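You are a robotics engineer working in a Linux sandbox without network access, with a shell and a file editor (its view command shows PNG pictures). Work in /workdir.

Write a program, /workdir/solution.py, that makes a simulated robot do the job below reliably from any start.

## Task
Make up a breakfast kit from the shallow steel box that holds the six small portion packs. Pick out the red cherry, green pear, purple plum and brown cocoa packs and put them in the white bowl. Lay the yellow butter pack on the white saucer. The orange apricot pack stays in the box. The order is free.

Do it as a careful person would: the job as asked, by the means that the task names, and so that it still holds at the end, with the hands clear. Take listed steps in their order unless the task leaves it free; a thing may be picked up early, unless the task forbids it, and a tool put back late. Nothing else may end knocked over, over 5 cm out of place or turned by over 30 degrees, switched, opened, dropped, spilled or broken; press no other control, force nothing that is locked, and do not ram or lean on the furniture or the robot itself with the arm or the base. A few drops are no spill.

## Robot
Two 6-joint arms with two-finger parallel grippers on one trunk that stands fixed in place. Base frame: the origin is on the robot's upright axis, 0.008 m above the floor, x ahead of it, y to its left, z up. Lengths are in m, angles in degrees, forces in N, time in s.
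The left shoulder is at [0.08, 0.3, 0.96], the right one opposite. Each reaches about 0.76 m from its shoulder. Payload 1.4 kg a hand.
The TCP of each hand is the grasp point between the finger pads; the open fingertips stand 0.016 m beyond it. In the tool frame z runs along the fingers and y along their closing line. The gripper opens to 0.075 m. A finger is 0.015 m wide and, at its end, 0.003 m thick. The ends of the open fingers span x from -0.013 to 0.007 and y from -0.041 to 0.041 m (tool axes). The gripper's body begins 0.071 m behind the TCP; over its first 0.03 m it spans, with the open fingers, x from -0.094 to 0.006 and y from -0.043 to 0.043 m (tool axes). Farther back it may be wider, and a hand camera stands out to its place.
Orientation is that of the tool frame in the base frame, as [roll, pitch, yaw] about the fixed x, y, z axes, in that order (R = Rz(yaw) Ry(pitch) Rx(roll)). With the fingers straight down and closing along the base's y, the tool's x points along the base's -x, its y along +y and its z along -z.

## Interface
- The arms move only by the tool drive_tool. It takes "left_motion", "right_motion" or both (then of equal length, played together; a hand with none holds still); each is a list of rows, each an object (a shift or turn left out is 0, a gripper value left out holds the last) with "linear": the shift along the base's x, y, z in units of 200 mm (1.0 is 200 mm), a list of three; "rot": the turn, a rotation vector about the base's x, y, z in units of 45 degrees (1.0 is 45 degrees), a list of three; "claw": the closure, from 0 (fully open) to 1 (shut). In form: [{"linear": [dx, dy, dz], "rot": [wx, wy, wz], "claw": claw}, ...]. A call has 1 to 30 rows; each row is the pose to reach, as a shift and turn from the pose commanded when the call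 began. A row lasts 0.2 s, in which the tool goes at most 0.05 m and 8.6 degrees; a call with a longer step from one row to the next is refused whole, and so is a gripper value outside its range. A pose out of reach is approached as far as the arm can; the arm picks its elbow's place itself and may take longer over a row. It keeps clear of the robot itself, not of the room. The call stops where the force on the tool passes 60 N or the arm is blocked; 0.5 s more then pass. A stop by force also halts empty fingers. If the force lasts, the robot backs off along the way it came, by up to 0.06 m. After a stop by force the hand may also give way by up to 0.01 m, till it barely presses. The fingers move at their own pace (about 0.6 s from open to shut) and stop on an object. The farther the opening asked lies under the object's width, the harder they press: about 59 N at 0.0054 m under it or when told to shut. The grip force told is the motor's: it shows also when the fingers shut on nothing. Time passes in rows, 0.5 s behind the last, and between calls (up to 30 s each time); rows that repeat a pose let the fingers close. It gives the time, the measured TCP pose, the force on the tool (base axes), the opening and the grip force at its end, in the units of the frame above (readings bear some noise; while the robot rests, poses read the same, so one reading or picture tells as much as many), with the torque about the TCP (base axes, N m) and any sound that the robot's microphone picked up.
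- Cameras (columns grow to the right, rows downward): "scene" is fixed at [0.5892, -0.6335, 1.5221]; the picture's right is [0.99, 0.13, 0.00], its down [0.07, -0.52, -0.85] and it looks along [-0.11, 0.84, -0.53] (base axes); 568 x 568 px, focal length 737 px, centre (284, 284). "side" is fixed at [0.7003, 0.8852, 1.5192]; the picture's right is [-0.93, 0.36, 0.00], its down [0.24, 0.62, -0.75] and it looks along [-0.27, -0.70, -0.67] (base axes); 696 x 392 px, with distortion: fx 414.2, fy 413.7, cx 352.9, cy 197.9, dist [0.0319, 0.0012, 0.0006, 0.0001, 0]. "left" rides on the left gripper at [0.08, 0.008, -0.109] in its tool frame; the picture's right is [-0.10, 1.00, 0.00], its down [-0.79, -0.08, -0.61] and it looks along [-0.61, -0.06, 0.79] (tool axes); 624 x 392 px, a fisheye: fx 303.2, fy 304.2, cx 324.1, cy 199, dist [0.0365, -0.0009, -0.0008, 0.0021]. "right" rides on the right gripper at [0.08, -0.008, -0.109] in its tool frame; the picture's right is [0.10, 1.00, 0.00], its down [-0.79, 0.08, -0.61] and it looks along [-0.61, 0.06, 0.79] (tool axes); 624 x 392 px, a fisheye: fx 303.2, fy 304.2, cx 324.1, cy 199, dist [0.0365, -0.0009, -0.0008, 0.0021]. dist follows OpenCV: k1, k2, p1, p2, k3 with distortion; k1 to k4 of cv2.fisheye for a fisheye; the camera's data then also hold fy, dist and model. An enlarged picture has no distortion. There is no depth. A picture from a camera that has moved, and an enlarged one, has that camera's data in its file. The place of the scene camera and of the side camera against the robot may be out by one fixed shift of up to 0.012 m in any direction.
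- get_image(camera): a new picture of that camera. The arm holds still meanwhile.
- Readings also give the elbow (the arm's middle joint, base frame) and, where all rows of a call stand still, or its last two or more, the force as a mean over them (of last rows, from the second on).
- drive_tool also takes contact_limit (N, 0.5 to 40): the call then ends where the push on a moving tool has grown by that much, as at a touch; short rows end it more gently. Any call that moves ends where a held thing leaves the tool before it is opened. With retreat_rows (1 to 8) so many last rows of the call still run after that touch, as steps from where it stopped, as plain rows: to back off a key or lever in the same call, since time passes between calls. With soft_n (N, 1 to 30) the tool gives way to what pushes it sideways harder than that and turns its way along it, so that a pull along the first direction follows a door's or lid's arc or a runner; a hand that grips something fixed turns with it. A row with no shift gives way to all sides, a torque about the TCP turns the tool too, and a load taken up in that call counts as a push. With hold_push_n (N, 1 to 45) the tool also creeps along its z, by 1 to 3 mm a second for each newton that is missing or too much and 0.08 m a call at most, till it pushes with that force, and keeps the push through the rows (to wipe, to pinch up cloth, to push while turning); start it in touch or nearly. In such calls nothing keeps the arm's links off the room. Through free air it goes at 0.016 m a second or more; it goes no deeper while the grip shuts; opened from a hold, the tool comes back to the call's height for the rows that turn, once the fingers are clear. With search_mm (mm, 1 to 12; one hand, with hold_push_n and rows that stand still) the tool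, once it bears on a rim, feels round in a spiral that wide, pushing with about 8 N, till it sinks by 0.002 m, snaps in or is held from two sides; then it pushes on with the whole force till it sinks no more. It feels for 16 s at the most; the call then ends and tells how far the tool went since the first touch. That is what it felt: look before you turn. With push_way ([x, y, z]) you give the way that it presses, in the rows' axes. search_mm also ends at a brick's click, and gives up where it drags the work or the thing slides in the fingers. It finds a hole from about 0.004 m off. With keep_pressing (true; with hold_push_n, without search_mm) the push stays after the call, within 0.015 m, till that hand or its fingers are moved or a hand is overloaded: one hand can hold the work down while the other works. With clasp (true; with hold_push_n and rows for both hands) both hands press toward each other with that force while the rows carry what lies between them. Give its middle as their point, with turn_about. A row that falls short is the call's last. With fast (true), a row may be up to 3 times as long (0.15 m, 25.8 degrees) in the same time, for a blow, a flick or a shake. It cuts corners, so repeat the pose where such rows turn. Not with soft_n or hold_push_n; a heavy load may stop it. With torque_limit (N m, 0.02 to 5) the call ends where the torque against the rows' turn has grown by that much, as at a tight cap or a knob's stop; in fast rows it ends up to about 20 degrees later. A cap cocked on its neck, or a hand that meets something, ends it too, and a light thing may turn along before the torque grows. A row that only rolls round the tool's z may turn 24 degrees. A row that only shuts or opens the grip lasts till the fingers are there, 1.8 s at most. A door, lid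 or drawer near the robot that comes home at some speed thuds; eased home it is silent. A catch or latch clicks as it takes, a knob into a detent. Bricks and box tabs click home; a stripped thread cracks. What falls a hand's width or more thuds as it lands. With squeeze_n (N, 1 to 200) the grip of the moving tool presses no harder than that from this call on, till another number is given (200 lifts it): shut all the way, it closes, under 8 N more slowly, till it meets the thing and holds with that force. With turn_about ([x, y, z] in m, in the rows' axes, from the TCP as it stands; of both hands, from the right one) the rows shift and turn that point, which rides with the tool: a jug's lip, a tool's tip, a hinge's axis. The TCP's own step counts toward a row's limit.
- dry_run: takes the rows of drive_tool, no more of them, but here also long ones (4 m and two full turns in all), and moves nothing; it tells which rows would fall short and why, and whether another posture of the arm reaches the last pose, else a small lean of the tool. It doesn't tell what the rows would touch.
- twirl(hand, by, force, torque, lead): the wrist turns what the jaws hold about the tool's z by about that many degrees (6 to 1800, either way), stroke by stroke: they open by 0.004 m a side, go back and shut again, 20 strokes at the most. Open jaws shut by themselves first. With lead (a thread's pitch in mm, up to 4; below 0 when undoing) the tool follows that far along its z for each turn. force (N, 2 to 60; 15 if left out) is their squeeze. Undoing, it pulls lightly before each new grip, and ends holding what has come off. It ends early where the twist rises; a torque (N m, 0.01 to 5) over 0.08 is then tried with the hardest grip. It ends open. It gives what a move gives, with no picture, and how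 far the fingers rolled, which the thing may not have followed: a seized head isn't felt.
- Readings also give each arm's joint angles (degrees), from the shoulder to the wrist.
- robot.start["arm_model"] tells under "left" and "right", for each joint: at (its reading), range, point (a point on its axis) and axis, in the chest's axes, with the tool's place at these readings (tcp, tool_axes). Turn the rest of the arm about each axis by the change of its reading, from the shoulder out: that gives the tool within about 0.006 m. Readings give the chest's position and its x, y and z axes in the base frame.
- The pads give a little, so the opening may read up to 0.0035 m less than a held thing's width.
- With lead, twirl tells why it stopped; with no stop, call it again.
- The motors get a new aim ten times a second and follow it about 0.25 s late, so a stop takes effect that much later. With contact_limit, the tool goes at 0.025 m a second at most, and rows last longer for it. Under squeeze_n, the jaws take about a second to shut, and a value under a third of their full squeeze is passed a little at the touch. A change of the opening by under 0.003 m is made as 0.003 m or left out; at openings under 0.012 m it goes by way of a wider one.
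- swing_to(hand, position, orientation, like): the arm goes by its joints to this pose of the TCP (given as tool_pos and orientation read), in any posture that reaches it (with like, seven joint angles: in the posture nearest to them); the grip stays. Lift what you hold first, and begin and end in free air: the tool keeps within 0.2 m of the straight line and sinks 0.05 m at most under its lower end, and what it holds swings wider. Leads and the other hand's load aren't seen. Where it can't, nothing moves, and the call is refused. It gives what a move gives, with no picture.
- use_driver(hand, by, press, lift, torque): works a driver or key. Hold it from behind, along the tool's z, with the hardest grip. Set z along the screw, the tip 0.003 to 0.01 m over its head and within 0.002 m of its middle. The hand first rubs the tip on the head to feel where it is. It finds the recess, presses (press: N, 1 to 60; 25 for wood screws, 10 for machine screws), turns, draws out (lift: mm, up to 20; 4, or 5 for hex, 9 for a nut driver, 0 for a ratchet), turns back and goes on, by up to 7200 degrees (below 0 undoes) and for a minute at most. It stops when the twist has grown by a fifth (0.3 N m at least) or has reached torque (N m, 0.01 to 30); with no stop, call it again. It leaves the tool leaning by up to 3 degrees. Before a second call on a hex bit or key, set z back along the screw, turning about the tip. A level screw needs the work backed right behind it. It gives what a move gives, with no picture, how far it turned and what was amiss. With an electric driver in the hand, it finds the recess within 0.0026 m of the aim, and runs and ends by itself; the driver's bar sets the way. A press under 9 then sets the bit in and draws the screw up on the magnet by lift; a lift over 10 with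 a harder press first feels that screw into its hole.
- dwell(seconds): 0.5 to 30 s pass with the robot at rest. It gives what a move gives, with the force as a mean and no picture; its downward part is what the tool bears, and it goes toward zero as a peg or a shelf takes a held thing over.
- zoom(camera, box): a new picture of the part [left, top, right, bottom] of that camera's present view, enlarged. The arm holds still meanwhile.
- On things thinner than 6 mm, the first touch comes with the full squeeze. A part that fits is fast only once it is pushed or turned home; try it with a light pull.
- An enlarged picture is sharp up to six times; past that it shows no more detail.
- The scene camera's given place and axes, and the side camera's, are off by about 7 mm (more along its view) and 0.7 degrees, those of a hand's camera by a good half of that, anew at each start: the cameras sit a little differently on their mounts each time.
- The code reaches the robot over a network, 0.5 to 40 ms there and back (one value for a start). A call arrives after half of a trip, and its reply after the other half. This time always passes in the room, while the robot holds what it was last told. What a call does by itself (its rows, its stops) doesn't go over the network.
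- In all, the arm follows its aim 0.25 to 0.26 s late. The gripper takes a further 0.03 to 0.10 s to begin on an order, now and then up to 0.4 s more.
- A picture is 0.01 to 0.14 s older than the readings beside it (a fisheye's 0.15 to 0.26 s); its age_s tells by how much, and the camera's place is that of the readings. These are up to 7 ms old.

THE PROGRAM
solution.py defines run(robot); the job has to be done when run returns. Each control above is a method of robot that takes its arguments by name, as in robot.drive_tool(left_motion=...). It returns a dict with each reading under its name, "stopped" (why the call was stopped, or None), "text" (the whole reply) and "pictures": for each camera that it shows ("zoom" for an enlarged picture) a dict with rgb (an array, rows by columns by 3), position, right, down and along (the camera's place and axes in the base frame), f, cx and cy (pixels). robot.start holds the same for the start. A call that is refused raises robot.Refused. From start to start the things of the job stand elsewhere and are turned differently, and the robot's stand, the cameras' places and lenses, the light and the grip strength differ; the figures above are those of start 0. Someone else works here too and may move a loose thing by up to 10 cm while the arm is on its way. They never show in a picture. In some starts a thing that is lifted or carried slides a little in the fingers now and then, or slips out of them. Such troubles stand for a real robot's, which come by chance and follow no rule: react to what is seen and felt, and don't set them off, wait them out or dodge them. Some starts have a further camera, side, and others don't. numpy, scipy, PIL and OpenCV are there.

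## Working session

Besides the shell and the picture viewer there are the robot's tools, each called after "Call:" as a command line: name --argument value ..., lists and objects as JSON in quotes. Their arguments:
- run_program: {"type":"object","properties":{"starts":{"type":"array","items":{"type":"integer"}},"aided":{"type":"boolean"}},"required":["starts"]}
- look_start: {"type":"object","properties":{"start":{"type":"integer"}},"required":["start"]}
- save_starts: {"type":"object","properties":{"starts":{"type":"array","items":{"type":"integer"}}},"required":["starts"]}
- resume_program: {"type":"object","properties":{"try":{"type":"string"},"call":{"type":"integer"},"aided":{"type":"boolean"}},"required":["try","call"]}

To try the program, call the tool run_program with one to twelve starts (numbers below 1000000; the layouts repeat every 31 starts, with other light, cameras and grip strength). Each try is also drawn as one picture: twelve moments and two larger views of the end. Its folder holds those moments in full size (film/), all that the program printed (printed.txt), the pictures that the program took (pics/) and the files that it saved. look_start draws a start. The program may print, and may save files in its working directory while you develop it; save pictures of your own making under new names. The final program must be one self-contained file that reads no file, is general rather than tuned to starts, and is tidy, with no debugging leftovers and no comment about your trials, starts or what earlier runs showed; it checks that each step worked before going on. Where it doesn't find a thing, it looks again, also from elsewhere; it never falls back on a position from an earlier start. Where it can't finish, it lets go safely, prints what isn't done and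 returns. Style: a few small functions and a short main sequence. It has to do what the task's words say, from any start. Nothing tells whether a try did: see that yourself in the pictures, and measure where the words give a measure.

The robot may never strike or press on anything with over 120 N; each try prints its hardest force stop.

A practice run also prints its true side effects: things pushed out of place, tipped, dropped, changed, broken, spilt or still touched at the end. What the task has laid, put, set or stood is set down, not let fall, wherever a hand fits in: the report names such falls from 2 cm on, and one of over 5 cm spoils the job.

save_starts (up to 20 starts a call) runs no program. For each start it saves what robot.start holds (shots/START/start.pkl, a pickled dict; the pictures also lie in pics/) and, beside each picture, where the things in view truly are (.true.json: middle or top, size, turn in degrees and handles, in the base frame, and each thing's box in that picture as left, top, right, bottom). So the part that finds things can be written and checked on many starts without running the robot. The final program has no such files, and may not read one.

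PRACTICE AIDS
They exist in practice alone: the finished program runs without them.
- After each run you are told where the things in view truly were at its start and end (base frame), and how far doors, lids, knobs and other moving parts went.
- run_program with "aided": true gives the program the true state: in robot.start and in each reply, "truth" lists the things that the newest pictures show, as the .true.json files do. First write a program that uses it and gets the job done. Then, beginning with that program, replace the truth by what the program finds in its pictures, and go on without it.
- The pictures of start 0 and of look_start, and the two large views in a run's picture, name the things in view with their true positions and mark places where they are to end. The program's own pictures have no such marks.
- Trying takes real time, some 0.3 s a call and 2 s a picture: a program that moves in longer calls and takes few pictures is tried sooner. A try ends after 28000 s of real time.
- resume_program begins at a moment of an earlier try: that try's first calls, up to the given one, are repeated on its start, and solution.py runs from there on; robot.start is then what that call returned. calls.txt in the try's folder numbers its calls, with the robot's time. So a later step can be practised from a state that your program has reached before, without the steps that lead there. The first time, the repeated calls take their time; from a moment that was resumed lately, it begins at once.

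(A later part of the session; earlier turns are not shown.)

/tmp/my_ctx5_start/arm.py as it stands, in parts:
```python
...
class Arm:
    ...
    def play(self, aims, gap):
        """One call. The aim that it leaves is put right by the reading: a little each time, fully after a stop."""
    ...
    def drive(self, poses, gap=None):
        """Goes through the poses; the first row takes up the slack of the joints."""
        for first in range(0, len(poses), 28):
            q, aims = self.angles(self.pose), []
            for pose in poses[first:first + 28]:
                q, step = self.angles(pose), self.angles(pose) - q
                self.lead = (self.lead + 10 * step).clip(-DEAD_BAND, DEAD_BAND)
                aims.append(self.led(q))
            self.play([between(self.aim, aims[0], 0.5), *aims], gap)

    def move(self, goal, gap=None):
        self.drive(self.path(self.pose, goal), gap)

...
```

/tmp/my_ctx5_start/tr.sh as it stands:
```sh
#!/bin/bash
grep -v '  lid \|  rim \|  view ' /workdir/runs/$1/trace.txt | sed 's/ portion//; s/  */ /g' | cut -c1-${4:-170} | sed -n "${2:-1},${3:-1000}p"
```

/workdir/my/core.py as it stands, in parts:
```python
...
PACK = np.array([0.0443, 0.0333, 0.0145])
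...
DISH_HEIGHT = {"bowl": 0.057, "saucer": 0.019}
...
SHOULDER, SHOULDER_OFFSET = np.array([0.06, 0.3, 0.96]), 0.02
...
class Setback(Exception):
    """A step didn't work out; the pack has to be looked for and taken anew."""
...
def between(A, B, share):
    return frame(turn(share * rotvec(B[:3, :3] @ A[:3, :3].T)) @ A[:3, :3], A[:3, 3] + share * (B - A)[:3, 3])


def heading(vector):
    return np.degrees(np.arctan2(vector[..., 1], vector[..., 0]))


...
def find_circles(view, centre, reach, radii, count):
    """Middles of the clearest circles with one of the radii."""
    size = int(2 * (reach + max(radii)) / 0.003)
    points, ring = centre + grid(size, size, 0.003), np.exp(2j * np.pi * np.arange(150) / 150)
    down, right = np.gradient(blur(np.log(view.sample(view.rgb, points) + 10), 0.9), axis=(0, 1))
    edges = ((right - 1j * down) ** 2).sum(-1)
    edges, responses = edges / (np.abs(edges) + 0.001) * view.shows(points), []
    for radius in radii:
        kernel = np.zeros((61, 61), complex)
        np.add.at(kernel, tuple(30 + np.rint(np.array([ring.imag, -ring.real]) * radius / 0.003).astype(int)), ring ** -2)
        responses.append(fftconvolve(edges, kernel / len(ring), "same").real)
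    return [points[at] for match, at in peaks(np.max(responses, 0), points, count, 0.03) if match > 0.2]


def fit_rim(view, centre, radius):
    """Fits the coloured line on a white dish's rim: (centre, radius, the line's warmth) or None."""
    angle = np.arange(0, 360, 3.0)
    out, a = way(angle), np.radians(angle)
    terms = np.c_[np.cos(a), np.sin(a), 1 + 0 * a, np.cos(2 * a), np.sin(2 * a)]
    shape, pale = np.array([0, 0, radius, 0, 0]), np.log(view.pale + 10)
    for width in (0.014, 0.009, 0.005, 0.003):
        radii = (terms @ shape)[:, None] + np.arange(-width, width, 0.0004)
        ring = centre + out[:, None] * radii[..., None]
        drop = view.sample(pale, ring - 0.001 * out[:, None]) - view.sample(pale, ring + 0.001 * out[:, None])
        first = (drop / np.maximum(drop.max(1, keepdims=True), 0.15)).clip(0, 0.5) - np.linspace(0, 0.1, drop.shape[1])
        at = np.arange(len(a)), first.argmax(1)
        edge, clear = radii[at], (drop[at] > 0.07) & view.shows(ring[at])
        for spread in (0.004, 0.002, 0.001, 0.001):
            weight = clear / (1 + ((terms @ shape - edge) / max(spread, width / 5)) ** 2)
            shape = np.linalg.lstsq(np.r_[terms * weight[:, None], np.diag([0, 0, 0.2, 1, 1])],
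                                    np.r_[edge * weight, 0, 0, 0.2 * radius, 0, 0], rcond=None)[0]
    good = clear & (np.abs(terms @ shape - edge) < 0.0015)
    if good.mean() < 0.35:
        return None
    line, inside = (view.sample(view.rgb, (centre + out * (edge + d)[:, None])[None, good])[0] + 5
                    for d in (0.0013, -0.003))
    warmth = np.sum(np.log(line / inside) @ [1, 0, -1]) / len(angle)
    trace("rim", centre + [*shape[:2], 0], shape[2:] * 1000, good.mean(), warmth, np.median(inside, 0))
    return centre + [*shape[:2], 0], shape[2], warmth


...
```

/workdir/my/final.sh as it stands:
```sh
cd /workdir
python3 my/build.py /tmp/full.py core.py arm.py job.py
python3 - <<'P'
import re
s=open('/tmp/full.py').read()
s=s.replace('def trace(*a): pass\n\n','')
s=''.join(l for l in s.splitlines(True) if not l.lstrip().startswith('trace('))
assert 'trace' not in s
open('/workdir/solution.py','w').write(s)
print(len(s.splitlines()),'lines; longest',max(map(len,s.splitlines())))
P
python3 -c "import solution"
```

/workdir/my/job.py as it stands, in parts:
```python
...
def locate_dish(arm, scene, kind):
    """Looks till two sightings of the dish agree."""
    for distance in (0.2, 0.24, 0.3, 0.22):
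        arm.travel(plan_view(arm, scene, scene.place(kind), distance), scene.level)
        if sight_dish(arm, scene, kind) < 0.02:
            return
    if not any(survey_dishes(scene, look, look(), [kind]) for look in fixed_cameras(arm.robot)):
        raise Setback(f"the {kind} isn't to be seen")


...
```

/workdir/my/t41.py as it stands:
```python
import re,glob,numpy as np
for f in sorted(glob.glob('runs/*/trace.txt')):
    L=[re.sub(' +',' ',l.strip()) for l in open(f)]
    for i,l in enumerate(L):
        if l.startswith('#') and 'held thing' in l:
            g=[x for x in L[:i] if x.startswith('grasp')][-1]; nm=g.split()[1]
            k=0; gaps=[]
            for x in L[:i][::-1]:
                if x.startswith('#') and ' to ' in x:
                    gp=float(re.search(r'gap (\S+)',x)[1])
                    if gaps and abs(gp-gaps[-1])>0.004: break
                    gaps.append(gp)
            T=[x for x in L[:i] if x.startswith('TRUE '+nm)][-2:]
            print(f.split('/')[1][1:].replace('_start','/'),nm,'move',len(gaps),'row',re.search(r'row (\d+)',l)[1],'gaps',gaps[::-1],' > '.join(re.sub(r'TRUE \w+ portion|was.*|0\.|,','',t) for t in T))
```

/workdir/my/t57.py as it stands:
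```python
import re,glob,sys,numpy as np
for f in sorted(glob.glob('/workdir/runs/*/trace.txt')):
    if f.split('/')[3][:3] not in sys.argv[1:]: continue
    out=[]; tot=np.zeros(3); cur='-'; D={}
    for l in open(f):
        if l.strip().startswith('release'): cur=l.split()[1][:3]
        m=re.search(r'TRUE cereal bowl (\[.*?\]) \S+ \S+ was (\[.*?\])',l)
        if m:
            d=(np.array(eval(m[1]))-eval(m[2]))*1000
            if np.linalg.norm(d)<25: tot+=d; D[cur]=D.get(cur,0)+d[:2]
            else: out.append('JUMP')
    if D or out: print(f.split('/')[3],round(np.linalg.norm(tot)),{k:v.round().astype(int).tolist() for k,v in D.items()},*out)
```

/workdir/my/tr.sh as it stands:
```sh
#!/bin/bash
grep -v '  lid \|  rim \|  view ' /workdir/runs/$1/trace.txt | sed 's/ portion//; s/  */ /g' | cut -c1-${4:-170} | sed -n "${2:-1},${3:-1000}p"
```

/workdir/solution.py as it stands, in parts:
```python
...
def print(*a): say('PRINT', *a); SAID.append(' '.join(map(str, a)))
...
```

```bash
cd /workdir && python3 my/t57.py 025; sh my/tr.sh 025_start26 | grep -v 'follow\|mount\|entry\| packs ' | sed -n '8,75p' | cut -c1-150
```

```text
025_start24 12 {'che': [-4, 2], 'plu': [-5, 6]}
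025_start26 18 {'che': [-8, 2], 'plu': [-9, 4]}
025_start30 4 {'che': [-3, 2], 'pea': [-1, -4]}
025_start47 0 {} JUMP
025_start51 5 {'plu': [-3, -4]}
#10 to [0.591 0.384 0.974] tilt 27.8 err [-2.3 1.3 -7.7] Fz -3.5 gap 0.0751 
 grasp cherry 2.68 hit=0 az=-5.99 w=32 sw=0 lean=0 tilt=42.5 back=0 sh=1 l=11 r=11 askew=0.0294 span=0.447
#12 to [0.626 0.391 0.964] tilt 42.5 err [ 0.4 1. -3.2] Fz 0.1 gap 0.0544 
#13 to [0.626 0.391 0.964] tilt 42.5 err [ 1.1 0.2 -2.9] Fz 0.8 gap 0.0544 
#15 to [0.626 0.394 0.91 ] tilt 42.5 err [-0.4 0.9 -1.5] Fz 1.6 gap 0.0544 
#16 to [0.626 0.394 0.888] tilt 42.5 err [ 0. -1.3 -0.6] Fz 2.1 gap 0.0544 
#17 to [0.626 0.394 0.888] tilt 42.6 err [ 0.7 -0.3 -0.5] Fz 0.4 gap 0.032 
 TRUE cherry [0.634, 0.39, 0.894] 174 1 was [0.636, 0.39, 0.877]
#18 to [0.626 0.394 0.91 ] tilt 42.5 err [-1.9 0.9 -4.4] Fz -3.7 gap 0.032 
 release cherry 5.9 az=0 tilt=67.5 lean=0 near=28 fall=1.69 slant=24.6 height=57.1 span=0.499
 TRUE cherry [0.634, 0.39, 0.948] 174 1 was [0.634, 0.39, 0.894]
#19 to [0.624 0.395 0.963] tilt 42.1 err [ 0.2 0.2 -2.3] Fz -2.2 gap 0.032 
 TRUE cherry [0.738, 0.543, 0.994] -160 24 was [0.634, 0.39, 0.948]
#20 to [0.723 0.543 1.001] tilt 67.5 err [1.1 1. 0.3] Fz -1.4 gap 0.032 
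 outline bowl 0.894 [-0.171 6.088 1.539]
 #21 dish bow [-7 5 1] [-0.171 6.088 1.539] 77.7
 release cherry 5.95 az=0 tilt=67.5 lean=0 near=35 fall=0 slant=24.6 height=59.7 span=0.494
 TRUE cherry [0.737, 0.547, 0.936] -160 23 was [0.738, 0.543, 0.994]
#22 to [0.723 0.549 0.95 ] tilt 67.5 err [ 0.3 -1.1 -4.9] Fz 0.4 gap 0.032 
 TRUE cherry [0.737, 0.547, 0.923] -160 24 was [0.737, 0.547, 0.936]
 TRUE cereal bowl [0.773, 0.546, 0.894] 176 0 was [0.781, 0.544, 0.894]
#23 to [0.723 0.549 0.93 ] tilt 67.5 err [ 0.9 -0.5 1. ] Fz 1.5 gap 0.032 
 TRUE cherry [0.766, 0.542, 0.887] -156 0 was [0.737, 0.547, 0.923]
#24 to [0.723 0.549 0.93 ] tilt 67.6 err [ 1. -1.3 0.8] Fz -0.6 gap 0.0411 
#25 to [0.724 0.548 0.961] tilt 67.9 err [-0.1 0.8 2.5] Fz -1.1 gap 0.0411 
#26 to [0.72 0.547 1.008] tilt 67.9 err [0.3 1.7 0.8] Fz -1.3 gap 0.0411 
#27 to [0.566 0.477 1.112] tilt 46.3 err [-0.8 0.3 3.4] Fz 2.9 gap 0.0411 
 outline bowl 0.823 [-12.01 -5.207 4.59 ]
 #28 dish bow [-8 -4 1] [-12.01 -5.207 4.59 ] 59.8
#30 to [0.578 0.48 1.093] tilt 45.7 err [ 0.5 -1.3 -5. ] Fz -7 gap 0.0411 
 outline bowl 0.82 [6.047 3.208 0.498]
 #31 dish bow [-2 -1 -2] [6.047 3.208 0.498] 61.3
#32 to [0.587 0.308 0.974] tilt 25.3 err [-2.5 1. -1.2] Fz -0.4 gap 0.0751 
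 grasp pear 2.67 hit=0 az=-5.64 w=32 sw=0 lean=0 tilt=42.5 back=0 sh=1 l=11 r=11 askew=0.0283 span=0.429
#34 to [0.617 0.311 0.966] tilt 42.5 err [-0.4 0.8 0.3] Fz 0.4 gap 0.0541 
#35 to [0.617 0.311 0.965] tilt 42.5 err [ 0. -1.3 0.9] Fz 1.4 gap 0.0541 
 TRUE pear [0.659, 0.352, 0.877] 175 0 was [0.628, 0.309, 0.877]
#37 to [0.618 0.311 0.91 ] tilt 42.5 err [-0.1 0.4 -0.8] Fz 3.1 gap 0.0541 
#38 to [0.618 0.311 0.888] tilt 42.5 err [-0.2 -0.5 0.7] Fz 2.3 gap 0.0541 
#39 to [0.618 0.311 0.888] tilt 42.6 err [-0.4 0.1 -0.3] Fz 1.2 gap 0.0003 
#40 to [0.618 0.311 0.888] tilt 42.6 err [-0.3 -0.1 -0.3] Fz 1.3 gap 0.0537 
#41 to [0.618 0.311 0.91 ] tilt 42.5 err [0.5 1. 0.1] Fz -2.5 gap 0.0537 
PRINT pear: the fingers didn't get hold of it
#42 to [0.618 0.312 0.968] tilt 42.6 err [1.3 0.3 0.1] Fz -1.7 gap 0.0537 
#43 to [0.587 0.306 1.014] tilt 30.2 err [ 0.7 -0.4 -0.5] Fz -2.7 gap 0.0748 
#45 to [0.56 0.475 1.111] tilt 46.3 err [ 0.2 1.5 -3. ] Fz 4.4 gap 0.0748 
 outline bowl 0.784 [-0.066 3.765 8.843]
 #46 dish bow [-2 3 -1] [-0.066 3.765 8.843] 61.6
#47 to [0.61 0.348 0.971] tilt 30.3 err [-0.8 -1.8 3.2] Fz 0.5 gap 0.0748 
 grasp pear 2.69 hit=0 az=-5.49 w=32 sw=0 lean=0 tilt=42.5 back=0 sh=1 l=11 r=11 askew=0.302 span=0.462
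#49 to [0.649 0.353 0.965] tilt 42.5 err [-0.8 1. 0.5] Fz 2.1 gap 0.0541 
#50 to [0.649 0.353 0.965] tilt 42.5 err [ 0. -1.2 0.7] Fz 1.5 gap 0.0541 
#52 to [0.648 0.356 0.91 ] tilt 42.5 err [-0. 0.2 -0.9] Fz -0.2 gap 0.0541 
#53 to [0.648 0.356 0.888] tilt 42.5 err [ 0.4 -0.2 2.4] Fz 1.7 gap 0.0541 
#54 to [0.648 0.356 0.888] tilt 42.7 err [ 0.6 1.2 -1.3] Fz 0.2 gap 0.032 
 TRUE pear [0.657, 0.351, 0.893] 175 1 was [0.66, 0.351, 0.877]
#55 to [0.648 0.356 0.91 ] tilt 42.5 err [-1. -1.6 -4.4] Fz -3.5 gap 0.032 
 release pear 5.85 az=-15 tilt=67.5 lean=0 near=28 fall=0 slant=23.8 height=60 span=0.496
 TRUE pear [0.658, 0.351, 0.958] 175 0 was [0.657, 0.351, 0.893]
#56 to [0.647 0.354 0.961] tilt 42.1 err [ 0.3 -0.6 8.4] Fz -0.1 gap 0.032 
 TRUE pear [0.743, 0.521, 0.984] -173 24 was [0.658, 0.351, 0.958]
#57 to [0.726 0.522 1. ] tilt 67.5 err [ 1.7 2.1 -8.1] Fz -2 gap 0.032 
 outline bowl 0.885 [-6.851 0.624 -4.605]
 #58 dish bow [-9 4 0] [-6.851 0.624 -4.605] 77
 release pear 5.65 az=0 tilt=67.5 lean=0 near=21 fall=6.18 slant=23.8 height=54.8 span=0.495
 TRUE pear [0.743, 0.525, 0.99] -158 23 was [0.743, 0.521, 0.984]
#59 to [0.731 0.523 1. ] tilt 67.5 err [-0.8 -1.1 -1.8] Fz -2.1 gap 0.032 
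 TRUE pear [0.748, 0.526, 0.939] -158 24 was [0.743, 0.525, 0.99]
```

```bash
cd /workdir && sh my/final.sh && awk 'length>120 {print FILENAME": "FNR": "length": "$0}' solution.py; python3 -m pyflakes solution.py 2>&1 | head; python3 - <<'E'
import ast,re
s=open('/workdir/solution.py').read(); t=ast.parse(s)
names=set()
for n in ast.walk(t):
    if isinstance(n,(ast.FunctionDef,ast.ClassDef)): names.add(n.name)
    if isinstance(n,ast.Name) and n.id.isupper(): names.add(n.id)
    if isinstance(n,(ast.Import,ast.ImportFrom)): names|={a.asname or a.name for a in n.names}
print([n for n in names if len(re.findall(r'\b'+n+r'\b',s))<2])
print(sorted(((n.end_lineno-n.lineno+1,n.name) for n in ast.walk(t) if isinstance(n,ast.FunctionDef)),reverse=True)[:12])
E
sed -n 1,62p solution.py | cut -c1-130
```

```text
1055 lines; longest 130
solution.py: 352: 124:         scores.append(np.interp(shifts[:, None] + lines, across, (sharp / (sharp + 0.03)).mean(1)) @ np.tile([1, -1, 1], 2))
solution.py: 368: 122:         np.add.at(kernel, tuple(30 + np.rint(np.array([ring.imag, -ring.real]) * radius / 0.003).astype(int)), ring ** -2)
solution.py: 655: 130:         return np.hypot(x, y) < DISH_INSIDE[holder] * self.radius[holder] and z > DISH_FLOOR[holder] - DISH_HEIGHT[holder] - 0.003
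solution.py: 777: 129:     azimuth, width, length, depth = heading(across) + 90 + 180 * (side // 2), size[side % 2], size[1 - side % 2], share * size[2]
python3.13: No module named pyflakes
['run']
[(28, 'plan_grasp'), (25, 'fit_lid'), (24, 'fit_rim'), (23, 'plan_release'), (20, 'heights'), (19, 'survey_box'), (19, 'sight_pack'), (19, 'lid_guesses'), (17, 'pick'), (17, 'mount_error'), (17, 'fit_outline'), (17, 'fit_body')]
"""Breakfast kit: four portion packs go into the bowl, the butter pack onto the saucer.

The fixed cameras give a first map of packs, box and dishes. The hand camera measures each thing
again just before it is used, and the printed lids also show how the hand truly stands.
"""
import base64
import zlib
from contextlib import contextmanager
from operator import itemgetter

import cv2
import numpy as np
from scipy.ndimage import gaussian_filter1d
from scipy.signal import fftconvolve
from scipy.spatial.transform import Rotation

JOB = {"cherry": "bowl", "pear": "bowl", "plum": "bowl", "cocoa": "bowl", "butter": "saucer"}
INK = {"cherry": (0.74, 0.19, 0.25), "pear": (0.54, 0.67, 0.25), "plum": (0.40, 0.21, 0.44),
       "cocoa": (0.39, 0.26, 0.20), "butter": (0.84, 0.67, 0.16), "apricot": (0.97, 0.61, 0.15)}
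# The print on the six lids, one bit a pixel, in the order of INK.
PRINT = (
    "eNrt18Fq2zAYAODfUbFyMPbVB2PvEXLMISQtexHvDXJbYKFWGmhfYm+yi4VhrzGVHXLYxbcFZqLply3JaZo2UFh3sCDmQ0i/JMd/fkfK/"
    "6CJdTwhMIdlLiWboVOYoBN0qA2dY3TQ+ZOUvnLhhwE6RFN19ZwTYzUmIWiYFGouOmpAx5kReWidwtr2pzCn2K/XGqNNnHNeRM5ZdNSv1p"
    "1agzIxTvqOrdnM9Yu18z9s8Lbm7SUzJo2LRr8Ka5IIKMyo5AB2xkzCznj1e1MZ18TaE86k/GlN2Y6ZubQpbEzazOELc/sjPe967p97/sZ"
    "7AO+XVDURtEyh0PYEZSkstEE7O3XunOeSpUHrpXZ0ge34+15MPzyy3cMTZ90+de5oL4S0Ls4bXrcPvvUoet2+8ZBfQ349037ghaWREKUq"
    "HejwjH3nu54ftBPtbc9UO37RpGdo/dG6GrcOtStt3GcFrefO5OBMT8zOeGN9bQ1Lz3nS85JU3HhlvJPfbrNff3ZDfg359UI7kH1UZ2WBB"
    "azxaioitkDvQZCSQtbZKwlE6Lrv/JpvVL5pL2/49i6MsNgYj53DU3O+/d65UD5c5sDMvTNuYybovHNmHcCLLvlmdNW6PVeAc7uzJ9oeFn"
    "im3Xh7vD8ztKRNtl+IZp4N+TXk13FjMk1AvRPW+F8jDccAAeQEy0Vn74l9Zx/NAhAcy1EY0XodibJncaZfeRR2vtHx0eqp1nvQ7tZtTY7"
    "t+268jckvdfCsR+r1TsfkeEbQztFhz+oXwzpj1ky9WtL9LTw+Dvk15NdljTdZI1UtOnxWz8+KlGFK6kQVJ7bySj/xRKANyiCujGP1UduH"
    "Vc79eMIftuglvzeeopcnHk9xvDHGKbQD5TAuqtbeGdNKze1cGB/6hlNz7Rj9gVMcrw0lOkWrc0XWnnNG9ovtu30tQ369Pb/+AtfSnWY=")
LID = dict(zip(INK, np.unpackbits(np.frombuffer(zlib.decompress(base64.b64decode(PRINT)), "u1"))
               .reshape(6, 72, 96).astype("f4")))

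# Usual sizes in metres; the pictures give the actual ones.
PACK = np.array([0.0443, 0.0333, 0.0145])
BOX, BOX_RIM, BOX_FLOOR = np.array([0.265, 0.162, 0.030]), 0.0095, 0.004
DISH_RADIUS, DISH_LIP = {"bowl": 0.069, "saucer": 0.0655}, 0.0028
DISH_HEIGHT = {"bowl": 0.057, "saucer": 0.019}
DISH_FLAT = {"bowl": 0.5, "saucer": 0.6}
DISH_INSIDE = {"bowl": 0.85, "saucer": 0.7}
DISH_FLOOR = {"bowl": 0.014, "saucer": 0.009}

SHOULDER, SHOULDER_OFFSET = np.array([0.06, 0.3, 0.96]), 0.02
LINKS, FOREARM_BEND, LONGEST_SPAN = np.array([0.264, 0.2523, 0.074]), 13.76, 0.511
DEAD_BAND, TRUST_IN_READING = np.array([0.2, 0.8, 0.5, 0.35, 0.25, 0.3]), np.array([0.3, 0.3, 0.15])
WRIST_TO_TCP = np.array([0.0441, 0, 0.1663])
FINGERTIP, HAND_CAMERA = np.array([0.005, 0, 0.016]), np.array([0.08, 0, -0.109])
LEVEL_TOOL = np.array([[0, 0, 1.0], [0, 1, 0], [-1, 0, 0]])
FULL_GAP, SQUEEZE = 0.075, 15
LIKELY, SURE = 1.05, 1.35
AT_FINGERTIPS = [170, 0, 480, 250]
TRAVEL_HEIGHT, CLEARANCE = 0.085, 0.022
UP = np.array([0, 0, 1.0])


class Setback(Exception):
    """A step didn't work out; the pack has to be looked for and taken anew."""


# ---------------------------------------------------------------- geometry

def rot(axes, *degrees):
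```

```bash
cd /workdir && python3 - <<'E'
def sub(f,pairs):
    s=open(f).read()
    for a,b in pairs:
        assert s.count(a)==1,(f,a)
        s=s.replace(a,b)
    open(f,'w').write(s)
sub('my/core.py',[
('''        scores.append(np.interp(shifts[:, None] + lines, across, (sharp / (sharp + 0.03)).mean(1)) @ np.tile([1, -1, 1], 2))
''','''        shown = np.interp(shifts[:, None] + lines, across, (sharp / (sharp + 0.03)).mean(1))
        scores.append(shown @ np.tile([1, -1, 1], 2))
'''),
('''        kernel = np.zeros((61, 61), complex)
        np.add.at(kernel, tuple(30 + np.rint(np.array([ring.imag, -ring.real]) * radius / 0.003).astype(int)), ring ** -2)
''','''        kernel, cells = np.zeros((61, 61), complex), np.rint(np.array([ring.imag, -ring.real]) * radius / 0.003)
        np.add.at(kernel, tuple(30 + cells.astype(int)), ring ** -2)
'''),
('''        for spread in (0.004, 0.002, 0.001, 0.001):
            weight = clear / (1 + ((terms @ shape - edge) / max(spread, width / 5)) ** 2)
''','''        for slack in (0.004, 0.002, 0.001, 0.001):
            weight = clear / (1 + ((terms @ shape - edge) / max(slack, width / 5)) ** 2)
'''),
('''DISH_FLAT = {"bowl": 0.5, "saucer": 0.6}
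DISH_INSIDE = {"bowl": 0.85, "saucer": 0.7}
DISH_FLOOR = {"bowl": 0.014, "saucer": 0.009}

SHOULDER,''','''DISH_FLOOR = {"bowl": 0.014, "saucer": 0.009}
# Shares of a dish's radius: its flat bottom, and the part in which a pack counts as served.
DISH_FLAT = {"bowl": 0.5, "saucer": 0.6}
DISH_INSIDE = {"bowl": 0.85, "saucer": 0.7}

# The left arm and its hand; the right one is its twin.
SHOULDER,'''),
('''DEAD_BAND, TRUST_IN_READING = np.array([0.2, 0.8, 0.5, 0.35, 0.25, 0.3]), np.array([0.3, 0.3, 0.15])
''',''),
('''FULL_GAP, SQUEEZE = 0.075, 15
LIKELY, SURE = 1.05, 1.35
AT_FINGERTIPS = [170, 0, 480, 250]
TRAVEL_HEIGHT, CLEARANCE = 0.085, 0.022
''','''FULL_GAP = 0.075
DEAD_BAND = np.array([0.2, 0.8, 0.5, 0.35, 0.25, 0.3])  # degrees by which each joint trails its aim

TRUST_IN_READING = np.array([0.3, 0.3, 0.15])
SQUEEZE = 15  # N: enough to hold a pack, gentle on thin plastic
LIKELY, SURE = 1.05, 1.35  # matches of a block's fit
AT_FINGERTIPS = [170, 0, 480, 250]  # that part of the hand camera's picture
TRAVEL_HEIGHT, CLEARANCE = 0.085, 0.022
'''),
])
sub('my/arm.py',[
('''            self.play([between(self.aim, aims[0], 0.5), *aims], gap)
''','''            self.play([between(self.aim, aims[0], 0.5), *aims], gap)
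            if self.load is not None and self.gap < PACK[2] / 2:
                raise Setback("it has slipped out of the fingers")
''')])
sub('my/job.py',[
('''        return np.hypot(x, y) < DISH_INSIDE[holder] * self.radius[holder] and z > DISH_FLOOR[holder] - DISH_HEIGHT[holder] - 0.003
''','''        over_floor = z + DISH_HEIGHT[holder] - DISH_FLOOR[holder]
        return np.hypot(x, y) < DISH_INSIDE[holder] * self.radius[holder] and over_floor > -0.003
'''),
('''    azimuth, width, length, depth = heading(across) + 90 + 180 * (side // 2), size[side % 2], size[1 - side % 2], share * size[2]
''','''    width, length, depth = size[side % 2], size[1 - side % 2], share * size[2]
    azimuth = heading(across) + 90 + 180 * (side // 2)
'''),
('''    """Looks till two sightings of the dish agree."""
''','''    """Looks till the dish shows where it was last seen; failing that, asks the fixed cameras."""
'''),
])
E
sh my/final.sh; python3 my/t41.py | tail -25
```

```text
1065 lines; longest 120
09/1 pear move 1 row 6 gaps [0.0334]  [581 158 867] -172 0 
10/1 cherry move 1 row 6 gaps [0.0334]  [575 24 867] 176 0 
10/1 plum move 2 row 14 gaps [0.0334, 0.0334]  [569 078 949] 176 0  >  [604 36 863] 158 180 
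11/1 butter move 1 row 3 gaps [0.0334] 
14/41 cherry move 1 row 4 gaps [0.034]  [538 333 864] -175 0 
14/41 butter move 2 row 5 gaps [0.034, 0.034]  [606 349 884] -174 0  >  [597 342 864] -173 0 
15/51 cherry move 2 row 7 gaps [0.0452, 0.0452]  [61 292 877] 19 180  >  [608 292 887] 19 179 
15/51 plum move 2 row 6 gaps [0.0343, 0.0343]  [579 062 901] 175 1  >  [578 066 881] 165 0 
15/52 plum move 2 row 3 gaps [0.0362, 0.0362]  [672 346 865] 174 180  >  [665 344 878] 174 178 
16/48 cocoa move 1 row 4 gaps [0.0323]  [666 226 88] 179 0 
18/48 cherry move 1 row 4 gaps [0.0327] 
18/48 butter move 3 row 7 gaps [0.0327, 0.0327, 0.0327]  [65 193 933] 3 92  >  [635 153 894] -53 90 
18/52 pear move 1 row 6 gaps [0.0444]  [572 359 865] 170 180  >  [565 363 865] -179 180 
20/25 pear move 2 row 5 gaps [0.0328, 0.0328]  [566 291 91] -165 0  >  [559 285 89] -162 0 
20/25 pear move 2 row 5 gaps [0.0328, 0.0328]  [562 286 911] -162 0  >  [554 298 89] -178 0 
20/25 pear move 2 row 5 gaps [0.0328, 0.0328]  [554 3 912] -178 0  >  [536 347 86] 173 180 
21/21 cherry move 2 row 6 gaps [0.0328, 0.0328]  [578 283 888] 179 0  >  [576 281 869] 180 0 
21/21 cherry move 2 row 6 gaps [0.0328, 0.0328]  [576 282 892] 179 1  >  [578 284 869] -180 0 
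21/25 plum move 1 row 4 gaps [0.0328]  [575 091 864] 179 0 
21/25 cocoa move 2 row 6 gaps [0.0331, 0.0328]  [65 173 872] -179 0  >  [644 177 864] -177 0 
```

```bash
cd /workdir && sed -i 's/^SQUEEZE = 15 /SQUEEZE = 20 /' my/core.py && sh my/final.sh && grep -n "^SQUEEZE" solution.py && md5sum solution.py
```

```text
1065 lines; longest 120
54:SQUEEZE = 20  # N: enough to hold a pack, gentle on thin plastic
8534d9639b74cd52dd096c19d518e87e  solution.py
```

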